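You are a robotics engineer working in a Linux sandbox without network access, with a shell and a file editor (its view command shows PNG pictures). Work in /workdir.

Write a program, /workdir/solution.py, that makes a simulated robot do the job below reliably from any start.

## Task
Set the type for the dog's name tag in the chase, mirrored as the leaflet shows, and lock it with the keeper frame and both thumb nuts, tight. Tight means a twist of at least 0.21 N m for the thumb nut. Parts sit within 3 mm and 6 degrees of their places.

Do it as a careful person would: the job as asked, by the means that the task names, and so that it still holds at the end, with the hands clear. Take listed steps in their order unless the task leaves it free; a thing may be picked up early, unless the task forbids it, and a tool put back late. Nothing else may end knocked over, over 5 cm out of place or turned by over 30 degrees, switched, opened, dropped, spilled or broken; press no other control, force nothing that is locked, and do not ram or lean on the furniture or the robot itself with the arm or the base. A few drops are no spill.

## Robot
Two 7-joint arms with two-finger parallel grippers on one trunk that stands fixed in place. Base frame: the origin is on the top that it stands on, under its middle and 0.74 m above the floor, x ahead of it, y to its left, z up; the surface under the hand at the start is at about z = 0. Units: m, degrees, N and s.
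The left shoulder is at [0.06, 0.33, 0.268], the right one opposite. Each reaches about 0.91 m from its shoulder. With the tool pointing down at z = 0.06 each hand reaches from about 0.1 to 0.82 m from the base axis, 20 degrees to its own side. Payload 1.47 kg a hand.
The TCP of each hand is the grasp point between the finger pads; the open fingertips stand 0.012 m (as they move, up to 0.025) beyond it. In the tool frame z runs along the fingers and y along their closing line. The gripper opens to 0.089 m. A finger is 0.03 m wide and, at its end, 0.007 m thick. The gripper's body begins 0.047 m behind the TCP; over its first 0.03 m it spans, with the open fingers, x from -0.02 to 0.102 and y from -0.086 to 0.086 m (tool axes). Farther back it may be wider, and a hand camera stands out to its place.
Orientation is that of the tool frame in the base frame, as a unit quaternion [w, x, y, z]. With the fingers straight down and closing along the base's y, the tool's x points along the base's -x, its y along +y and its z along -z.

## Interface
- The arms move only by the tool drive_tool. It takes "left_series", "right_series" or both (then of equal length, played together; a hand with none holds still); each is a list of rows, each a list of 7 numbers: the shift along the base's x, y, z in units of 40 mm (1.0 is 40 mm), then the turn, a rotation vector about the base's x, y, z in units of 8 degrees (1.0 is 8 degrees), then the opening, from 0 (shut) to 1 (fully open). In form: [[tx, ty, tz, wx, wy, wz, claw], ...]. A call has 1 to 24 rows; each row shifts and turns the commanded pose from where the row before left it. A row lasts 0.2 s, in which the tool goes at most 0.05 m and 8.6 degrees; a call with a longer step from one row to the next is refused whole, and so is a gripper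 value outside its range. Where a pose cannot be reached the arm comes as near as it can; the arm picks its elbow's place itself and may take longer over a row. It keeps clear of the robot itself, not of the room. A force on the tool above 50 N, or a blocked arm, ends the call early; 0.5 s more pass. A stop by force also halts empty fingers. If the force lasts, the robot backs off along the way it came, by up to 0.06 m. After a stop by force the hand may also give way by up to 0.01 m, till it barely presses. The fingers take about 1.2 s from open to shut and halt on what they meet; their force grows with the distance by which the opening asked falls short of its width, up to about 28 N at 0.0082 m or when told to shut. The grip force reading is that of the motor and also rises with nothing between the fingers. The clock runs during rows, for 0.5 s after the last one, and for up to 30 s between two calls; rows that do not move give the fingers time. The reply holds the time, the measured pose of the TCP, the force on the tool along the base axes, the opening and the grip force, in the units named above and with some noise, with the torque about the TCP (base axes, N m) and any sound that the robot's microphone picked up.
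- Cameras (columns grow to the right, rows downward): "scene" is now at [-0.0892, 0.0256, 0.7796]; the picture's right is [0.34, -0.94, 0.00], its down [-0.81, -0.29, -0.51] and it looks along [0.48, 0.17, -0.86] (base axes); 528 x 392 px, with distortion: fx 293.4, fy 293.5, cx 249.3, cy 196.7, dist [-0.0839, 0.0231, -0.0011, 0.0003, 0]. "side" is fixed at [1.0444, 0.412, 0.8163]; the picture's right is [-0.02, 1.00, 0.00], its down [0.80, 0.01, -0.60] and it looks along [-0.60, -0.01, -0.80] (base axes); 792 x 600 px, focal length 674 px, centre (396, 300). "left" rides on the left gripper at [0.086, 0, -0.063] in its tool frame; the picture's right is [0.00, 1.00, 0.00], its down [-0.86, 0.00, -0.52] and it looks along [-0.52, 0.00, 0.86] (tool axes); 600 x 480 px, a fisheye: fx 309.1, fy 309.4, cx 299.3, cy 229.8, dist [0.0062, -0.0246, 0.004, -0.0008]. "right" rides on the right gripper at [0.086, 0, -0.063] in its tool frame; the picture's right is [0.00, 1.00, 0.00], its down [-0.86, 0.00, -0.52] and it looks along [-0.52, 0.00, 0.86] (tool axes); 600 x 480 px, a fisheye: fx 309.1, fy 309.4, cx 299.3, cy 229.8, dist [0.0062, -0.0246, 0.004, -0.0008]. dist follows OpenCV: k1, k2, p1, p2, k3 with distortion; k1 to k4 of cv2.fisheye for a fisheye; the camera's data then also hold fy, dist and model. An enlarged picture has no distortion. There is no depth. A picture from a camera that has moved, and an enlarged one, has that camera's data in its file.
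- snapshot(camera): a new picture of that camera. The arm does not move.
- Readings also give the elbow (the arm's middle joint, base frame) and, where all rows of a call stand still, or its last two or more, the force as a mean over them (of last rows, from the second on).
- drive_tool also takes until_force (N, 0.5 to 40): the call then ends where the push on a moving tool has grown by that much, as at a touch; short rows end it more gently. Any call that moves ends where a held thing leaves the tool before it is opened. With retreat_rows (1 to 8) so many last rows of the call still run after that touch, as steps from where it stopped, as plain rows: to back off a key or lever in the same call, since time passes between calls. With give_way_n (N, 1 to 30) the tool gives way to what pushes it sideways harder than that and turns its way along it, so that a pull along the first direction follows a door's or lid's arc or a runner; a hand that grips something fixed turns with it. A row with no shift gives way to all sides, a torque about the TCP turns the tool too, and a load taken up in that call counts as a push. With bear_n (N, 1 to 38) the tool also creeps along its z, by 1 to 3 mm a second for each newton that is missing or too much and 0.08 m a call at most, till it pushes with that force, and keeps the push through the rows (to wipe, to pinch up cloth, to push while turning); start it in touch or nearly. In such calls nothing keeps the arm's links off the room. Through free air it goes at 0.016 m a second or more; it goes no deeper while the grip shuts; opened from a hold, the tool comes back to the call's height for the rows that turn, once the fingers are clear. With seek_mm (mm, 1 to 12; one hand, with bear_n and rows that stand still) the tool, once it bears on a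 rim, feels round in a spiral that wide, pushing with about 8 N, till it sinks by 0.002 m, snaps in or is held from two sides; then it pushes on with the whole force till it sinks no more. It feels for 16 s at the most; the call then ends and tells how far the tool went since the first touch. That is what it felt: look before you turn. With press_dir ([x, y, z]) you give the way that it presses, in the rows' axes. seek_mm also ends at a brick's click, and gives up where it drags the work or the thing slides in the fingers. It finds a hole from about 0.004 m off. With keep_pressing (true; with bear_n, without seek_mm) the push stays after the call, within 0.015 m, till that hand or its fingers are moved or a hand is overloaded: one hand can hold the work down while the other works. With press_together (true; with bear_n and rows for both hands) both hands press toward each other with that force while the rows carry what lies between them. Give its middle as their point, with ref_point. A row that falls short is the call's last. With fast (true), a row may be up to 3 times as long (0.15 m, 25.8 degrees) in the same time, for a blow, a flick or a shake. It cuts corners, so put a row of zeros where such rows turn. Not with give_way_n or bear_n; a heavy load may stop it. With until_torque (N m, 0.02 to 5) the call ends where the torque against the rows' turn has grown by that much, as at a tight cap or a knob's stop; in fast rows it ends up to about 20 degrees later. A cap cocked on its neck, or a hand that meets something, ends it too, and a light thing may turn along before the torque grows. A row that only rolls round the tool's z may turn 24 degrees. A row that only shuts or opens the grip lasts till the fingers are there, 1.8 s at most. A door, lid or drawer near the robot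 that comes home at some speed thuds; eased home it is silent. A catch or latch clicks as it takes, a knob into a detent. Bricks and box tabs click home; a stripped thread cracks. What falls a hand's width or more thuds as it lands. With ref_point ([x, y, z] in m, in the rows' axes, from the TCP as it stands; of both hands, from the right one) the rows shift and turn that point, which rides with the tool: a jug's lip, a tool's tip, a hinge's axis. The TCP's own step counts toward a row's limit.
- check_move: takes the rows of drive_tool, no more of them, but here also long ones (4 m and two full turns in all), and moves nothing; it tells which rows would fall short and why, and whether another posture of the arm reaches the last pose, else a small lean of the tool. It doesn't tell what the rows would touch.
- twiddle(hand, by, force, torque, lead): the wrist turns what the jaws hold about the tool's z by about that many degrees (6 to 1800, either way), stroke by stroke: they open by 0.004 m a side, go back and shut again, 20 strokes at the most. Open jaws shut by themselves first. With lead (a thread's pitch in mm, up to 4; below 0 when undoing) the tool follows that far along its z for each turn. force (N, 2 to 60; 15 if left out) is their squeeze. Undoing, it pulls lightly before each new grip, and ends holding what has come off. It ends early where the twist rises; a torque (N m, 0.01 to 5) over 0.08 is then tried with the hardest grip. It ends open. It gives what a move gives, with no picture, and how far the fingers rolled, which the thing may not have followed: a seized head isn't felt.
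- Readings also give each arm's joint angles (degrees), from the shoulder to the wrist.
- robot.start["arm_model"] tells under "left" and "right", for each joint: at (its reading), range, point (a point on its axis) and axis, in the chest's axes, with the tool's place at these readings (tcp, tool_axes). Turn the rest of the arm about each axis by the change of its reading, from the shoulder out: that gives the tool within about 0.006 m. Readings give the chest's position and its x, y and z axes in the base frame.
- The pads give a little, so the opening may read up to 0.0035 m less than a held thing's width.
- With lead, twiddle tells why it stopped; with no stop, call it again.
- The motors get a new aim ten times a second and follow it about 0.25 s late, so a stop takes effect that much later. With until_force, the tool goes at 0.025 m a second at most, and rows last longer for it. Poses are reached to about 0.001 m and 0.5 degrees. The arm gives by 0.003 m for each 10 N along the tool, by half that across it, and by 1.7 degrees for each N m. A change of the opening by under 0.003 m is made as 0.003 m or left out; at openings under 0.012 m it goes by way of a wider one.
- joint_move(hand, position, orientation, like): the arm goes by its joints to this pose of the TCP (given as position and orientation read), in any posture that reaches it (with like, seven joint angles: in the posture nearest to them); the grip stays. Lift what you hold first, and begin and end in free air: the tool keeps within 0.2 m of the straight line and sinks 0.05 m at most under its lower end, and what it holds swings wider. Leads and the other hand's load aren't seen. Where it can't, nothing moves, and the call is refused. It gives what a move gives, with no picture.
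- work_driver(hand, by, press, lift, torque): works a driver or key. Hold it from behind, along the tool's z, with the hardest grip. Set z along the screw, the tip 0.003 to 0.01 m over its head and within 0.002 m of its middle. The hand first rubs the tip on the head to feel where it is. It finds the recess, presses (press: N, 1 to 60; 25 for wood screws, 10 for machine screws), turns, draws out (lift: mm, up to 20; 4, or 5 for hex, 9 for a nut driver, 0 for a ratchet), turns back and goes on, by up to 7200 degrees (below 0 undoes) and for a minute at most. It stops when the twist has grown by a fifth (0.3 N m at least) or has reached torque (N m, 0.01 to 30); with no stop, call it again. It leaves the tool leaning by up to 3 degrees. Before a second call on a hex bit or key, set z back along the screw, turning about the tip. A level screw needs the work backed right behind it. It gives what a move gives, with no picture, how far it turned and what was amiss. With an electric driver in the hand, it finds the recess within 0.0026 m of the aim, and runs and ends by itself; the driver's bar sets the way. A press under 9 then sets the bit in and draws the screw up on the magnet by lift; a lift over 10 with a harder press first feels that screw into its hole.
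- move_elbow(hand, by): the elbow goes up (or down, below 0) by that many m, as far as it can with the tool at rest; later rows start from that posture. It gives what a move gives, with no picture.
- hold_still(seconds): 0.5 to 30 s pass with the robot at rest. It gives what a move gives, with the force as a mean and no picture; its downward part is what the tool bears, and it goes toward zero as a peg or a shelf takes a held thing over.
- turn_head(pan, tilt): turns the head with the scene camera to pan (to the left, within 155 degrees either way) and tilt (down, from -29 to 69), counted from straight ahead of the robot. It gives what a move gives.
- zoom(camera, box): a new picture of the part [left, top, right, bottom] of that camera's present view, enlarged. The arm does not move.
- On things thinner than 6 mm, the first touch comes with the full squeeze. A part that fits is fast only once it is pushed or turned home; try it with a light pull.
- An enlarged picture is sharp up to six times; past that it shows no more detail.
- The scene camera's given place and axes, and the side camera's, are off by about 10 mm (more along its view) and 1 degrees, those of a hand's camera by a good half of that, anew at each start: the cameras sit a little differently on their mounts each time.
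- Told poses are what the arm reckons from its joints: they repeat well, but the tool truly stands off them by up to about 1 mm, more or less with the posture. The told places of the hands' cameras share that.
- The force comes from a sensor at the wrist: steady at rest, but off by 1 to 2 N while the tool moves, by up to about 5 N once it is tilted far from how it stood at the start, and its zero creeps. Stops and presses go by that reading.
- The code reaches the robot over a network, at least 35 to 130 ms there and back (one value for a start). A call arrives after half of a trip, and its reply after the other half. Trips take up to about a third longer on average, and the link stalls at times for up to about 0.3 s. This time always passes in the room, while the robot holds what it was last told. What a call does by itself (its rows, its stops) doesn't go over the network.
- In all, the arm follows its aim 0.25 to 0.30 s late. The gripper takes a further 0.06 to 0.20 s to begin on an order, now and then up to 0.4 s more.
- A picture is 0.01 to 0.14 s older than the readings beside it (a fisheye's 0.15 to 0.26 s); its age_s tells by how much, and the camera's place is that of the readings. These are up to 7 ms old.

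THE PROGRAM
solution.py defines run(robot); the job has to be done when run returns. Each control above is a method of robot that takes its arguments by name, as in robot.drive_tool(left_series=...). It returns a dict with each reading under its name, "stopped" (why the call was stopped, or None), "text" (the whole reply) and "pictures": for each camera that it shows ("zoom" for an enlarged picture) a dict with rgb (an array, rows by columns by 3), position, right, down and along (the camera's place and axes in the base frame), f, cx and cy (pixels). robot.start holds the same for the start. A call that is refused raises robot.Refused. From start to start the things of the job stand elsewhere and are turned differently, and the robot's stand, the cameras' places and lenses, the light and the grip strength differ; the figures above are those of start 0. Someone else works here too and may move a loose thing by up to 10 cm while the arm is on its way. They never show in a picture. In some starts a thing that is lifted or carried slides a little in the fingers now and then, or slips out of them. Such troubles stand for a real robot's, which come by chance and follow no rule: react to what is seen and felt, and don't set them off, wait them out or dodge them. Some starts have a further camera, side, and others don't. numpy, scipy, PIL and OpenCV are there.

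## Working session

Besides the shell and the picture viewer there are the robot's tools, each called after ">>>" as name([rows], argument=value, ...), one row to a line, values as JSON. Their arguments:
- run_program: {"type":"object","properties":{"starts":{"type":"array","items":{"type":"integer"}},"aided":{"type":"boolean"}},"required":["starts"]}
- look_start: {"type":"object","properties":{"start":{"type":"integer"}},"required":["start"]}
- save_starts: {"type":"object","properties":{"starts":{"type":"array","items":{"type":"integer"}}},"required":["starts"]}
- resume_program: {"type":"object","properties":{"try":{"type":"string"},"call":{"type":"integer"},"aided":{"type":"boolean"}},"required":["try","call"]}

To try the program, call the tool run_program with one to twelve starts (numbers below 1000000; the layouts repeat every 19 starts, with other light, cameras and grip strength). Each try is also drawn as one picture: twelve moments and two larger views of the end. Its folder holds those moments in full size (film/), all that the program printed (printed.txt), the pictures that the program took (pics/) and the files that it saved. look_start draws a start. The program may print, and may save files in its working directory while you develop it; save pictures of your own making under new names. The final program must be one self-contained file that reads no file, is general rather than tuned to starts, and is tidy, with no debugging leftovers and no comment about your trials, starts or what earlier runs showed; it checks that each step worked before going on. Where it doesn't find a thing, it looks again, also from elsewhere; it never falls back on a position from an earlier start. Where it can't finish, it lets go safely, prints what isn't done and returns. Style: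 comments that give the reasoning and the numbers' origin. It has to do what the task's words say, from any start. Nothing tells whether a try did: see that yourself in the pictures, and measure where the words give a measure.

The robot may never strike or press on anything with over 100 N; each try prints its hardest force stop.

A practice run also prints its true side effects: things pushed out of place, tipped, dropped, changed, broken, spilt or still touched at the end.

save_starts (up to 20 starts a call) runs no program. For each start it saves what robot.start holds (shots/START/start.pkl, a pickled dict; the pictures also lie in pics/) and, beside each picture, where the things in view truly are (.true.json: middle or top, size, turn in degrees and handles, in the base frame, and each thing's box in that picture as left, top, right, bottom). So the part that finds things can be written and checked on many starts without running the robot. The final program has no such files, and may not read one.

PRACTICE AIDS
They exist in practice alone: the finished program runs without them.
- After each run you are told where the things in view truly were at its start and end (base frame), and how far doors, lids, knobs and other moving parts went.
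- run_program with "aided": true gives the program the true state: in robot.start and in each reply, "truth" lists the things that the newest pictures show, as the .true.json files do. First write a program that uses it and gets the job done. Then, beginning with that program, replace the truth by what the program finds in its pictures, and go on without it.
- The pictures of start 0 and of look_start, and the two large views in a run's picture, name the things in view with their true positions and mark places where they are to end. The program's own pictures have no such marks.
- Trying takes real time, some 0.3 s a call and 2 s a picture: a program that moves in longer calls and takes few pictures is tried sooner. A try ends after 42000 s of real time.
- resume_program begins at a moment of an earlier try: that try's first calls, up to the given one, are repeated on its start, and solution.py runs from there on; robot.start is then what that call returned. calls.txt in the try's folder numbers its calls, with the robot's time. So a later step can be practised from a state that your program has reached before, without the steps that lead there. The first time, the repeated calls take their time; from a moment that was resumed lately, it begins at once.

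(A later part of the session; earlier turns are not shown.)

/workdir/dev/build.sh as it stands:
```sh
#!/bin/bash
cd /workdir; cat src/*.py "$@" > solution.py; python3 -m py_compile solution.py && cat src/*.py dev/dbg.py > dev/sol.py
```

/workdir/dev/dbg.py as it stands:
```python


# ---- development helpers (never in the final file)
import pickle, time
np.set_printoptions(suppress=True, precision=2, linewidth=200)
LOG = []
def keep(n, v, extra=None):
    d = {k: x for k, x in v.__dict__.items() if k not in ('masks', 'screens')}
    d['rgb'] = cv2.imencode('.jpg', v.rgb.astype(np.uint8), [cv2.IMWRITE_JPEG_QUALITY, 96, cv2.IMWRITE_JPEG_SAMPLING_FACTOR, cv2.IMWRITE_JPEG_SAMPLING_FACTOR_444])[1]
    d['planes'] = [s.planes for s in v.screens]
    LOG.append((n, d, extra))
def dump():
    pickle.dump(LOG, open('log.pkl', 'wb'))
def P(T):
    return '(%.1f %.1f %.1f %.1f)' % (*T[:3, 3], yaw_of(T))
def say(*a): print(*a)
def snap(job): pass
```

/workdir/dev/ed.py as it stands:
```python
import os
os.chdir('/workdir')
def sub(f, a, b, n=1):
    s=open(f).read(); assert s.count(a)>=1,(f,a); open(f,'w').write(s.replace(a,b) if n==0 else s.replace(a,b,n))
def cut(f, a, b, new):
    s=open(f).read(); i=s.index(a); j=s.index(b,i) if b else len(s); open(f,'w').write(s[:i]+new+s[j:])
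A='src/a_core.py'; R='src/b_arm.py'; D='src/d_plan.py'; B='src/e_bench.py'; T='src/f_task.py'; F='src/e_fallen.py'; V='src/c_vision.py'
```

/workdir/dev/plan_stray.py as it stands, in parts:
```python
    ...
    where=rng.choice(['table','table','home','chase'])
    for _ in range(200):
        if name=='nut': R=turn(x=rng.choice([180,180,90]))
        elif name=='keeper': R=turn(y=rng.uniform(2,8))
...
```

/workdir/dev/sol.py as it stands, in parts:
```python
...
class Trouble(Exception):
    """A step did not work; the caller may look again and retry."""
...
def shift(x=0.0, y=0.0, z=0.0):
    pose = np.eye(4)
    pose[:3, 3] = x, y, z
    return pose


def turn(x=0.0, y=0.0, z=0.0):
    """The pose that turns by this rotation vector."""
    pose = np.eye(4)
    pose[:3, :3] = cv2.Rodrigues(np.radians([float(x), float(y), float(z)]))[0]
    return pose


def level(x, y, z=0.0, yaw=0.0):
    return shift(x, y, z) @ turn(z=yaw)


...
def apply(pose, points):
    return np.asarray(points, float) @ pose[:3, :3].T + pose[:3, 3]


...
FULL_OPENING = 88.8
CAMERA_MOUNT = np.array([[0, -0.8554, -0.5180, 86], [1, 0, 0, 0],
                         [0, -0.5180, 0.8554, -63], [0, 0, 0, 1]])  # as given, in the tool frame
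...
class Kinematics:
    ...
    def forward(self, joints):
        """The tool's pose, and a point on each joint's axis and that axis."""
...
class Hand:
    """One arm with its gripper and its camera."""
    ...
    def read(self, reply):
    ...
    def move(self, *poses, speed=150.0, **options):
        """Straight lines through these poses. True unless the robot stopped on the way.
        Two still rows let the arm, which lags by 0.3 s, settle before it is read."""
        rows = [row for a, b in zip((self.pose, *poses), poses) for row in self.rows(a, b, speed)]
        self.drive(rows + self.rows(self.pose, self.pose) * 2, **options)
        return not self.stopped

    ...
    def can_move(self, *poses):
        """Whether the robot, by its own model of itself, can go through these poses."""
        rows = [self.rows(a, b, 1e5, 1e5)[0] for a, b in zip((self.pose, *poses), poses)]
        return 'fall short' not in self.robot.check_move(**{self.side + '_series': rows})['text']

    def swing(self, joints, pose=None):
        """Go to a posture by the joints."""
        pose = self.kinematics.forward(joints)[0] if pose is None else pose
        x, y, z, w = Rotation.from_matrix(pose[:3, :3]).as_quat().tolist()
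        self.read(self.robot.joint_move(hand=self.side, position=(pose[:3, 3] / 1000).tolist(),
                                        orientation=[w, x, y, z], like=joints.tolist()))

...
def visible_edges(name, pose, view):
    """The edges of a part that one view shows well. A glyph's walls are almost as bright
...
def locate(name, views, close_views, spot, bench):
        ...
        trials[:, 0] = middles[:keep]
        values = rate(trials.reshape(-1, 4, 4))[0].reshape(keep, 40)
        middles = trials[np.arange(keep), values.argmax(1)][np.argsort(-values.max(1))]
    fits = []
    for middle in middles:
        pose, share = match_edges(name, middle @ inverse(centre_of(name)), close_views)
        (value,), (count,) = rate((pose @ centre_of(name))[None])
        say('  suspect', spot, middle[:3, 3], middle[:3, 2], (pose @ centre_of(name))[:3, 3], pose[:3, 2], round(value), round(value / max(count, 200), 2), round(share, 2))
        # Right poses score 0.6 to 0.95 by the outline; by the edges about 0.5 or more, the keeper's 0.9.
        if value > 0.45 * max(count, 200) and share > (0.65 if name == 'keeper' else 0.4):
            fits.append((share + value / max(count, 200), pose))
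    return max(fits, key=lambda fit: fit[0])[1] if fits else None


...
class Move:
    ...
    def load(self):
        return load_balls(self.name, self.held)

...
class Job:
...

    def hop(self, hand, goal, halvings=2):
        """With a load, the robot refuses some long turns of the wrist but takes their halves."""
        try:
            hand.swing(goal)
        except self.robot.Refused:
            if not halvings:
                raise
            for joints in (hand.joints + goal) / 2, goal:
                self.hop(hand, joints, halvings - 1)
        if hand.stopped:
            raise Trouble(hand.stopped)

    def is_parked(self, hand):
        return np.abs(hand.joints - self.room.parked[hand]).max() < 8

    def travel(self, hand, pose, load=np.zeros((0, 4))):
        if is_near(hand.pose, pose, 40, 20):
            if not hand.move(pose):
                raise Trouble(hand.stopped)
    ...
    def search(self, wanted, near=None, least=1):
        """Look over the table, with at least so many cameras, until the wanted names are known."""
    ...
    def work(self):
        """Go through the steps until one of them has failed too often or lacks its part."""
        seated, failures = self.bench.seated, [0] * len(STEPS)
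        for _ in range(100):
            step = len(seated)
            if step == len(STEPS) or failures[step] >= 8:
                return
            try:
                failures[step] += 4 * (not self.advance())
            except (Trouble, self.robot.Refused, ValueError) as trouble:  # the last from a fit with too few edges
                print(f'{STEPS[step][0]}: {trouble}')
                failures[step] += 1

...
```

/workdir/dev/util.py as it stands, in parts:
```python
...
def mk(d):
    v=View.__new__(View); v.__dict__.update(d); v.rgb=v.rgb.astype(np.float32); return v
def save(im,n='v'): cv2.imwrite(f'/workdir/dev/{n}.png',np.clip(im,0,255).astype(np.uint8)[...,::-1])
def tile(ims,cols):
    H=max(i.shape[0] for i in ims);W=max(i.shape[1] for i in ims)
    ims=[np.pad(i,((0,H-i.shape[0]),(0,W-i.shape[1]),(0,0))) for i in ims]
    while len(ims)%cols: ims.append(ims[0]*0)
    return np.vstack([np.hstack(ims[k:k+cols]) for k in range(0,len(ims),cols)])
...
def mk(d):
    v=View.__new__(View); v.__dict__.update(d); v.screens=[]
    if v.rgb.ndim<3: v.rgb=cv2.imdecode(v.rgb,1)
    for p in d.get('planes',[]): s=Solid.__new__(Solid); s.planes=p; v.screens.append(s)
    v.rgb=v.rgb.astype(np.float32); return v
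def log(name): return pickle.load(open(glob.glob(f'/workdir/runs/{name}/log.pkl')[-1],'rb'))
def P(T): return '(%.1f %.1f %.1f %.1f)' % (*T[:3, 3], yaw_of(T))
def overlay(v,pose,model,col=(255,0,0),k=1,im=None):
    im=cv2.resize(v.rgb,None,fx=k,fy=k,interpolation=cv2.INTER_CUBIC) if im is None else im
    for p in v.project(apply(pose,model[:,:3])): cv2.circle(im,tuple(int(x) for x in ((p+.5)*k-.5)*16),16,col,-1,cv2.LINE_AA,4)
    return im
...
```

```bash
cd /workdir/dev && cat > stud_stat.py <<'EOF'
from util import *
import re
rows=[]
for f in sorted(glob.glob('/workdir/runs/04[2-9]_*/say.txt')):
    S=[];ins=[]
    for ln in open(f):
        m=re.search(r'  stud \((.*?)\) ([\d.]+)',ln)
        if m:
            if len(S)==3: S=[];ins=[]
            S.append([*map(float,m.group(1).split()),float(m.group(2))])
        m=re.search(r'  in \w+ \((.*?)\)',ln)
        if m and len(S)==3: ins.append(float(m.group(1).split()[2]))
        m=re.search(r'  stroke \((.*?)\)',ln)
        if m and len(S)==3:
            d=list(map(float,m.group(1).split())); t=apply(level(*S[2][:4]),d[:3]); S=np.array(S)
            e_st=np.hypot(*(S[2,:2]-t[:2])); mean=S[:2,:2].mean(0); e_fx=np.hypot(*(mean-t[:2])); e_mix=np.hypot(*((mean+S[2,:2])/2-t[:2]))
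            print(f[14:25],'dz %.1f'%(S[2,2]-S[0,2]),'stereo %.1f fixed %.1f mix %.1f'%(e_st,e_fx,e_mix),'views differ %.1f'%np.hypot(*(S[0,:2]-S[1,:2])),S[:,4],ins)
            rows.append((e_st,e_fx,e_mix)); S=[];ins=[]
print(np.sqrt((np.array(rows)**2).mean(0)))
EOF
python3 stud_stat.py
cat > t54.py <<'EOF'
def run(robot):
    import pickle
    class H: pass
    L=Hand.__new__(Hand); L.robot,L.side,L.opening_asked=robot,'left',0; L.read(robot.start)
    R=Hand.__new__(Hand); R.robot,R.side,R.opening_asked=robot,'right',FULL_OPENING; R.read(robot.start)
    print(P(L.pose),L.joints,P(R.pose),R.joints)
    goal=shift(206,-210,130); goal[:3,:3]=Rotation.from_quat([-0.007,1,0,0]).as_matrix()
    print(robot.check_move(left_series=[L.rows(L.pose,goal,1e5,1e5)[0]])['text'][:400])
    def tryit():
        try: L.swing(np.array([74.879, 22.89, 0.0, 103.461, 0.003, 53.642, -104.3]),goal); print('ok',L.joints); return True
        except robot.Refused as e: print('refused',e)
    if not tryit():
        for a in (15,30,45):
            R.move(shift(60,-330)@turn(z=-15)@shift(-60,330)@R.pose); print(P(R.pose))
            if tryit(): break
EOF
./build.sh dev/dbg.py dev/t54.py; sed -n 250,256p ../runs/043_start54/calls.txt | cut -c1-200
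```

```text
042_start41 dz -2.0 stereo 0.1 fixed 1.7 mix 0.8 views differ 0.7 [0.98 0.96 0.97] [-0.8]
042_start41 dz -1.9 stereo 0.4 fixed 1.5 mix 0.8 views differ 0.7 [1.   0.98 0.91] [1.7]
042_start42 dz -1.5 stereo 0.2 fixed 1.2 mix 0.7 views differ 0.6 [0.92 0.94 0.9 ] [0.6]
042_start42 dz -2.7 stereo 0.6 fixed 1.5 mix 0.4 views differ 0.9 [0.94 0.96 0.98] [0.3]
042_start43 dz -1.4 stereo 0.5 fixed 0.7 mix 0.4 views differ 0.6 [0.94 0.96 0.84] [0.1]
042_start43 dz -0.8 stereo 1.0 fixed 1.3 mix 1.1 views differ 0.4 [1.   0.96 1.  ] [-0.3]
042_start44 dz -2.9 stereo 0.9 fixed 1.2 mix 0.2 views differ 1.0 [0.96 0.94 0.98] [6.1, 0.5]
042_start44 dz -1.6 stereo 0.2 fixed 1.2 mix 0.6 views differ 0.6 [0.92 0.96 0.99] [-2.0]
042_start45 dz -2.7 stereo 0.4 fixed 1.4 mix 0.5 views differ 0.9 [0.98 0.98 0.86] [0.7]
042_start45 dz -1.4 stereo 0.2 fixed 1.3 mix 0.8 views differ 0.5 [0.98 0.98 0.98] [-0.0]
042_start46 dz -1.5 stereo 0.6 fixed 0.7 mix 0.2 views differ 0.5 [0.96 0.94 0.98] [0.2]
042_start46 dz -0.1 stereo 0.6 fixed 0.7 mix 0.7 views differ 0.0 [0.92 0.98 0.97] [-1.4]
042_start47 dz -2.7 stereo 0.3 fixed 1.7 mix 0.7 views differ 1.1 [0.92 0.9  0.93] [7.0, 0.8]
042_start47 dz -1.0 stereo 0.6 fixed 1.3 mix 0.9 views differ 0.5 [0.96 0.92 0.96] [-0.2]
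043_start48 dz -2.0 stereo 0.4 fixed 1.5 mix 0.8 views differ 0.8 [0.98 0.94 0.98] [-0.5]
043_start48 dz -1.9 stereo 0.1 fixed 1.4 mix 0.7 views differ 0.6 [0.88 1.   0.99] [0.3]
043_start49 dz -2.9 stereo 0.7 fixed 1.6 mix 0.4 views differ 1.1 [0.92 0.96 0.98] [6.6, 0.6]
043_start49 dz -2.4 stereo 0.5 fixed 1.3 mix 0.4 views differ 0.9 [0.96 0.98 1.  ] [0.7]
043_start50 dz -1.0 stereo 0.8 fixed 1.5 mix 1.1 views differ 0.4 [0.98 1.   0.99] [-0.6]
043_start50 dz -1.0 stereo 0.4 fixed 1.1 mix 0.7 views differ 0.5 [0.9 1.  1. ] [-1.0]
043_start51 dz -1.8 stereo 0.4 fixed 1.7 mix 1.0 views differ 0.7 [0.92 0.98 0.97] [-0.4]
043_start51 dz -2.3 stereo 0.1 fixed 1.9 mix 1.0 views differ 0.9 [0.92 1.   0.99] [-0.6]
043_start52 dz -1.1 stereo 0.6 fixed 1.4 mix 1.0 views differ 0.4 [0.94 0.9  0.99] [-0.2]
043_start52 dz -2.2 stereo 0.3 fixed 1.3 mix 0.5 views differ 0.7 [1. 1. 1.] [7.0, 1.1]
043_start53 dz -1.7 stereo 0.1 fixed 1.2 mix 0.6 views differ 0.7 [1.   0.94 0.97] [-0.2]
043_start53 dz -2.1 stereo 0.2 fixed 1.4 mix 0.6 views differ 0.8 [0.98 0.96 1.  ] [-0.2]
043_start54 dz -1.3 stereo 0.4 fixed 0.7 mix 0.2 views differ 0.5 [0.94 0.9  0.96] [5.4, -0.4]
043_start54 dz -1.5 stereo 0.3 fixed 0.8 mix 0.4 views differ 0.7 [0.96 0.98 0.88] [-0.4]
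043_start55 dz -2.6 stereo 0.3 fixed 1.7 mix 0.8 views differ 0.9 [1.   0.98 1.  ] [0.5]
043_start55 dz -2.4 stereo 1.0 fixed 0.9 mix 0.1 views differ 0.9 [0.9  0.96 0.99] [1.0]
[0.52 1.33 0.7 ]
250 322.8 s drive_tool
251 324.2 s drive_tool
252 327.5 s drive_tool
253 329.6 s drive_tool
254 330.9 s drive_tool
255 332.5 s drive_tool
256 334.2 s joint_move
```

>>> resume_program(try="043_start54", call=253)

```text
start 54: the program ran to its end; ended at 336 s after 2 calls; force stops 0; side effects: die type e is still touched; picture: runs/044_start54/film.png
truly, at the start (base frame, m): paw block middle [0.334, -0.08, 0.018], turned -127.0 degrees; letter m block middle [0.188, 0.018, 0.018], turned 21.0 degrees; letter a block middle [0.235, -0.062, 0.018], turned 70.0 degrees; letter p block middle [-0.028, 0.112, 0.018], turned -116.0 degrees; letter l block middle [0.296, -0.144, 0.018], turned 33.0 degrees; letter e block middle [0.005, -0.173, 0.018], turned 108.0 degrees; bone block middle [0.12, 0.03, 0.018], turned -150.0 degrees; keeper frame middle [0.561, -0.331, 0.016], turned -53.0 degrees; thumb nut middle [0.427, -0.139, 0.007], turned -132.0 degrees; thumb nut middle [0.404, -0.234, 0.007], turned -164.0 degrees; leaflet middle [0.492, 0.054, 0.133], turned -39.0 degrees; frame rest middle [0.561, -0.331, 0.006], turned -53.0 degrees
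truly, at the end (base frame, m): paw block middle [0.334, -0.08, 0.018], turned -127.0 degrees; letter m block middle [0.188, 0.018, 0.018], turned 21.0 degrees; letter a block middle [0.235, -0.062, 0.018], turned 70.0 degrees; letter p block middle [-0.028, 0.112, 0.018], turned -116.0 degrees; letter l block middle [0.296, -0.144, 0.018], turned 33.0 degrees; letter e block middle [0.213, -0.21, 0.107], turned 91.0 degrees; bone block middle [0.21, -0.165, 0.03], turned 135.0 degrees; keeper frame middle [0.561, -0.331, 0.016], turned -53.0 degrees; thumb nut middle [0.427, -0.139, 0.007], turned -132.0 degrees; thumb nut middle [0.404, -0.234, 0.007], turned -164.0 degrees; letter t block middle [0.099, 0.081, 0.018], turned -43.0 degrees; leaflet middle [0.492, 0.054, 0.133], turned -39.0 degrees; frame rest middle [0.561, -0.331, 0.006], turned -53.0 degrees
(6.0 -172.6 41.7 -162.8) [  79.9   22.1   10.5  125.3   39.9   31.7 -107.4] (313.5 -237.5 599.4 19.8) [ 22.2 -13.6  -1.4  63.3  -0.4 130.1   0.7]
every row is in reach
ok [  77.5   22.8   -2.7  103.8    1.2   53.4 -105. ]
```

```bash
cd /workdir/dev && cat > st2.py <<'EOF'
from util import *
L=log('043_start48'); ims=[]
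for i,p in ((126,(391.3,-274.8,22.3)),(127,(391.6,-274.2,22.3)),(144,(391.7,-273.7,22.3)),(145,(391.6,-274.3,22.3))):
    v=mk(L[i][1]); pose=level(*p,-44.9); print(P(L[i][2]))
    ims.append(cv2.resize(overlay(v,pose,visible_edges('stud',pose,v)),(400,400)))
save(tile(ims,4))
EOF
python3 st2.py
```

```text
(393.5 -253.4 94.2 -4.8)
(389.3 -294.0 94.6 -5.3)
(392.6 -253.8 94.8 -4.8)
(388.4 -294.3 94.6 -4.8)
```

View /workdir/dev/v.png

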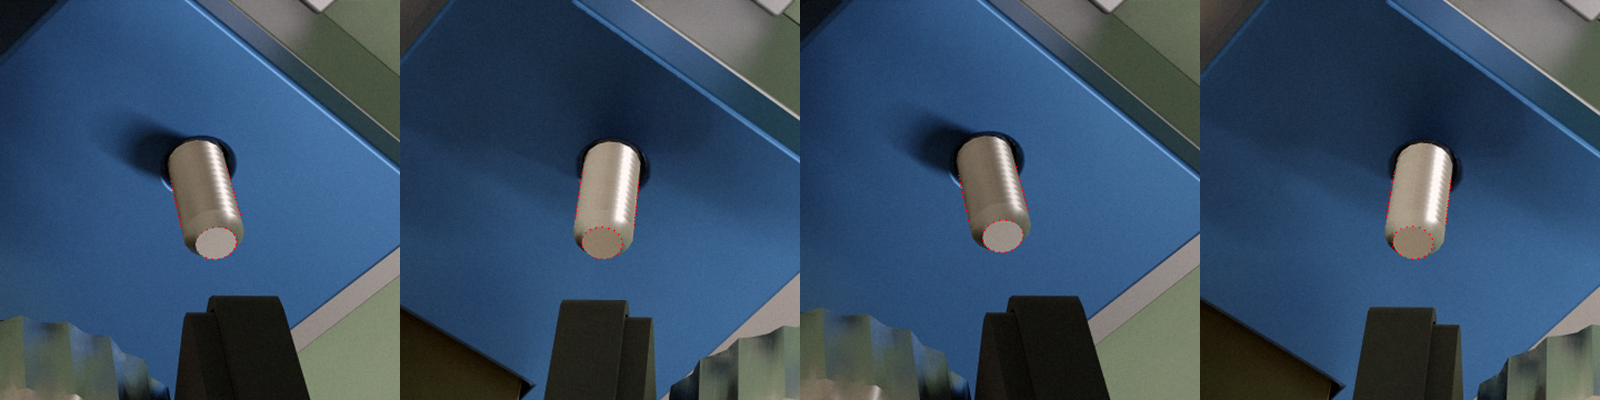

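```bash
cd /workdir/dev && cat > st3.py <<'EOF'
from util import *
L=log('043_start48'); J=[]
for f in sorted(glob.glob('/workdir/runs/043_start48/pics/*.json')):
    d=json.load(open(f)); J.append((f[-14:],d))
print(len(J),J[-1][1].keys())
for i in list(range(110,150)):
    n,d,tool=L[i]; cam=tool@CAMERA_MOUNT
    c=[(np.linalg.norm(np.array(j['position'])*1000-cam[:3,3])+abs(j['f']-d['focal'][0])+abs(j['cx']-.5-d['centre'][0])+abs(j['cy']-.5-d['centre'][1]),k,j) for k,j in J if 'position' in j]
    e,k,j=min(c,key=lambda x:x[0]); ax=np.array([j[q] for q in ('right','down','along')]).T
    print(i,n[5:28].ljust(24),k,tool[:3,:3].T@(np.array(j['position'])*1000-cam[:3,3]),tool[:3,:3].T@Rotation.from_matrix(ax@cam[:3,:3].T).as_rotvec(degrees=True),j.get('age_s'))
EOF
python3 st3.py
```

```text
252 dict_keys(['position', 'right', 'down', 'along', 'f', 'cx', 'cy', 'age_s'])
110 close_look/check_hold    /422_zoom.json [ 0.2  -0.43  0.91] [-0.05  0.11 -0.04] 0.172
111 close_look/check_hold    /424_zoom.json [ 0.1  -0.26  0.67] [ 0.01  0.21 -0.06] 0.175
112 close_look/find_on_stud  /429_zoom.json [0.22 0.03 0.77] [-0.04 -0.01  0.04] 0.185
113 close_look/find_on_stud  /434_zoom.json [ 0.2  -0.37  0.85] [ 0.    0.02 -0.03] 0.18
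114 close_look/find_on_stud  /440_zoom.json [0.21 0.53 0.52] [0.12 0.12 0.03] 0.168
115 close_look/find_on_stud  /445_zoom.json [ 0.01 -0.15  0.71] [ 0.04 -0.02  0.02] 0.166
116 close_look/find_on_stud  /451_zoom.json [0.25 0.06 0.81] [-0.   -0.03 -0.01] 0.158
117 close_look/find_on_stud  /456_zoom.json [0.26 0.57 0.33] [0.09 0.05 0.06] 0.154
118 close_look/find_on_stud  /462_zoom.json [0.19 0.18 0.78] [-0.07 -0.01  0.1 ] 0.16
119 close_look/find_on_stud  /467_zoom.json [ 0.17 -0.03  1.  ] [-0.02 -0.01  0.03] 0.178
120 close_look/find_on_stud  /473_zoom.json [0.16 0.09 0.91] [-0.07 -0.04  0.06] 0.186
121 close_look/find_on_stud  /477_zoom.json [0.18 0.06 0.59] [0.   0.05 0.01] 0.167
122 look_round/line_up       /483_left.json [ 0.33  0.67 -0.13] [-0.02  0.11  0.02] 0.179
123 close_look/look_round    /484_zoom.json [ 0.33  0.67 -0.13] [-0.02  0.11  0.02] 0.19
124 close_look/grip_exactly  /487_zoom.json [ 0.53  0.77 -0.13] [-0.04  0.14  0.02] 0.183
125 close_look/grip_exactly  /490_zoom.json [ 0.52  0.9  -0.32] [0.05 0.1  0.01] 0.198
126 find_stud/set_nut        /496_zoom.json [ 0.22  0.88 -0.02] [-0.04  0.09 -0.03] 0.192
127 find_stud/set_nut        /498_zoom.json [ 0.38  0.98 -0.2 ] [ 0.    0.11 -0.  ] 0.183
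128 close_look/check_hold    /500_zoom.json [ 0.48  0.84 -0.41] [-0.01  0.13  0.05] 0.206
129 close_look/check_hold    /512_zoom.json [-0.11 -0.22 -0.31] [-0.04  0.13  0.06] 0.178
130 close_look/check_hold    /520_zoom.json [-0.36  0.6  -0.72] [-0.45  0.6  -0.39] 0.182
131 close_look/check_hold    /502_zoom.json [ 0.59  0.11 -0.32] [-0.14  0.14 -0.41] 0.178
132 close_look/check_hold    /500_zoom.json [ 0.48  0.02 -0.32] [-0.13  0.14 -0.41] 0.206
133 close_look/check_hold    /512_zoom.json [ 0.3   0.88 -0.5 ] [-0.04  0.13 -0.05] 0.178
134 close_look/check_hold    /515_zoom.json [ 0.39  0.77 -0.1 ] [-0.02  0.13 -0.05] 0.206
135 close_look/check_hold    /517_zoom.json [ 0.47  0.56 -0.11] [-0.01  0.13 -0.05] 0.177
136 close_look/check_hold    /500_zoom.json [-0.5  -0.26 -0.01] [-0.01  0.13 -0.07] 0.206
137 close_look/check_hold    /522_zoom.json [ 0.49  0.73 -0.01] [-0.11  0.12 -0.05] 0.197
138 close_look/check_hold    /526_zoom.json [ 0.57  0.56 -0.31] [-0.02  0.12 -0.06] 0.198
139 close_look/check_hold    /502_zoom.json [ 0.11 -0.23 -0.62] [-0.13  0.14 -0.06] 0.178
140 look_round/line_up       /539_left.json [ 0.47  1.05 -0.48] [-0.    0.1  -0.04] 0.204
141 close_look/look_round    /540_zoom.json [ 0.47  1.05 -0.58] [-0.01  0.11 -0.04] 0.181
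142 close_look/grip_exactly  /543_zoom.json [ 0.41  0.66 -0.2 ] [-0.08  0.05  0.03] 0.181
143 close_look/grip_exactly  /546_zoom.json [ 0.4   0.65 -0.  ] [-0.09  0.07 -0.01] 0.186
144 find_stud/set_nut        /552_zoom.json [ 0.51  0.82 -0.24] [-0.02  0.09 -0.02] 0.2
145 find_stud/set_nut        /554_zoom.json [ 0.59  0.61 -0.24] [-0.03  0.11  0.02] 0.178
146 close_look/check_hold    /556_zoom.json [0.82 0.98 0.17] [-0.05  0.04  0.01] 0.201
147 close_look/check_hold    /558_zoom.json [ 0.35  0.82 -0.48] [-0.01  0.15 -0.02] 0.186
148 close_look/find_on_stud  /562_zoom.json [-0.2   1.   -0.31] [0.02 0.03 0.  ] 0.183
149 close_look/find_on_stud  /567_zoom.json [-0.3   0.28 -0.02] [-0.11  0.09 -0.02] 0.195
```

```bash
cd /workdir/dev && cat > e5.py <<'EOF'
from ed import *
cut(T,"    def hop(self, hand, goal, halvings=2):","    def is_parked",'''    def hop(self, hand, goal, halvings=2):
        """The robot finds no way for some joint moves, such as long turns of the wrist with
        a load. Their halves may do, and a quarter is short enough for a straight line."""
        try:
            hand.swing(goal)
        except self.robot.Refused:
            pose = hand.kinematics.forward(goal)[0]
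            if halvings:
                for joints in (hand.joints + goal) / 2, goal:
                    self.hop(hand, joints, halvings - 1)
            elif hand.can_move(pose):
                hand.move(pose, until_force=10)
            else:
                raise
        if hand.stopped:
            raise Trouble(hand.stopped)

''')
sub(F,'''        # Right poses score 0.6 to 0.95 by the outline; by the edges about 0.5 or more, the keeper's 0.9.
        if value > 0.45 * max(count, 200) and share > (0.65 if name == 'keeper' else 0.4):
            fits.append((share + value / max(count, 200), pose))
''','''        # Right poses score 0.45 to 0.95 by the outline; by the edges 0.5 or more, the keeper's 0.9.
        outline = value / max(count, 200)
        if outline > 0.3 and share > 0.65 or outline > 0.45 and share > 0.4 and name != 'keeper':
            fits.append((outline + share, pose))
''')
sub(T,"for _ in range(100):\n            step","for _ in range(200):\n            step")
sub(T,"failures[step] >= 8","failures[step] >= 15")
sub(T,"failures[step] += 4 * (not","failures[step] += 5 * (not")
EOF
python3 e5.py; ./build.sh dev/dbg.py dev/r5.py; grep -h -B1 " tight " ../runs/04[23]*/say.txt | grep stroke | awk '{print $9,$10}' | sort | uniq -c; cat > bn.py <<'EOF'
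from util import *
import re
ims=[]
for s in (48,50,51,53):
    L=log(f'043_start{s}'); t=open(f'/workdir/runs/043_start{s}/say.txt').read()
    i=int(re.findall(r'L(\d+)\]   set bone',t)[0])-1
    for k in (i-1,i):
        v=mk(L[k][1]); ims.append(cv2.resize(v.rgb*1.3,(400,400)))
save(tile(ims[0::2]+ims[1::2],4))
EOF
python3 bn.py
```

```text
      9 0.3 True
     21 0.4 True
```

View /workdir/dev/v.png

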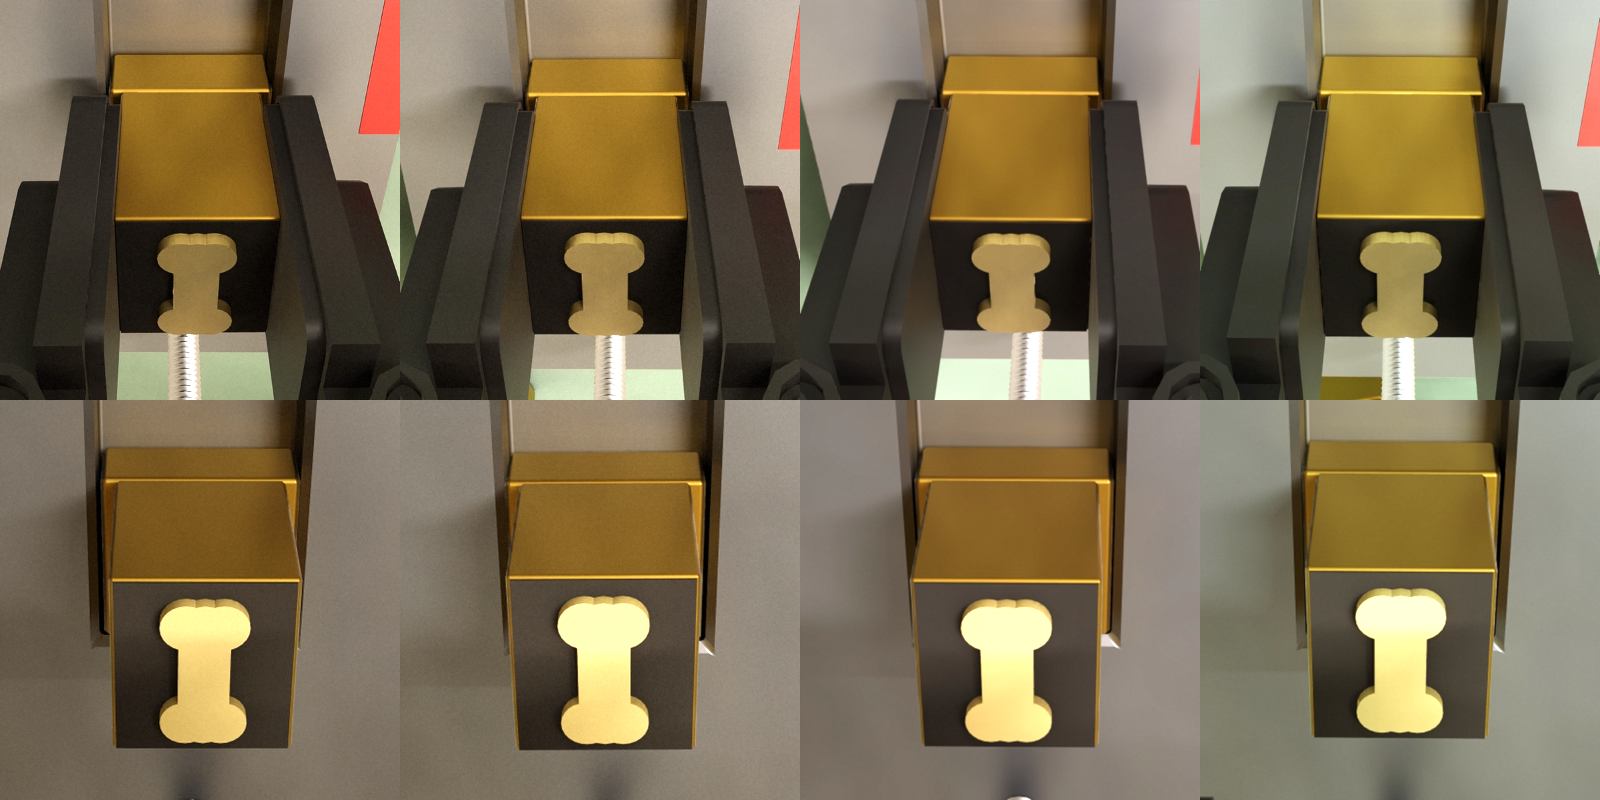

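```bash
cd /workdir/dev && python3 - <<'EOF'
from util import *
L=log('043_start49'); ims=[]
for i in (9,11,18,20,31,33,40,42,49,51,58,60):
    v=mk(L[i][1]); ims.append(cv2.resize(v.rgb*1.3,(260,260)))
save(tile(ims,6))
EOF
```

```text
(no output)
```

View /workdir/dev/v.png

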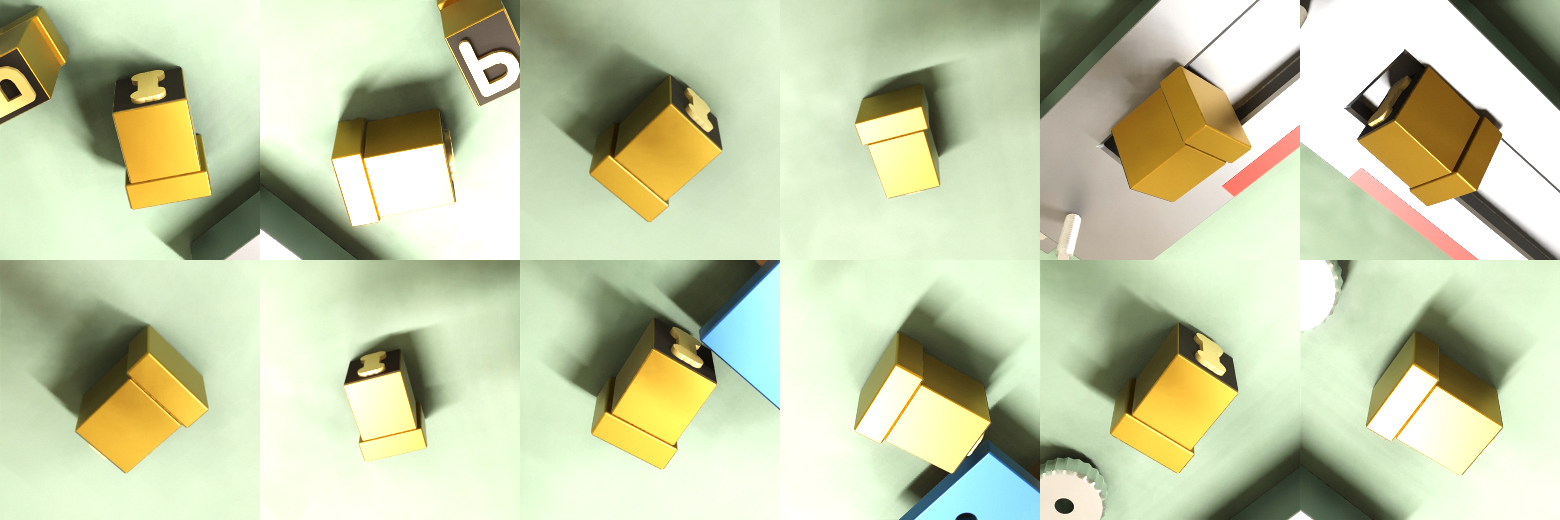

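```bash
cd /workdir
tail -c 300 solution.py
```

```text
pose),round(p.score,2)) for p in j.bench.loose])
        if cfg.get('until'): del STEPS[cfg['until']:]
        j.work(); j.finish(); print('DONE',len(j.bench.seated),j.undone)
    except Exception: traceback.print_exc(file=sys.stdout,limit=-3)
    finally: dump(); print('real',round(time.time()-t))
```

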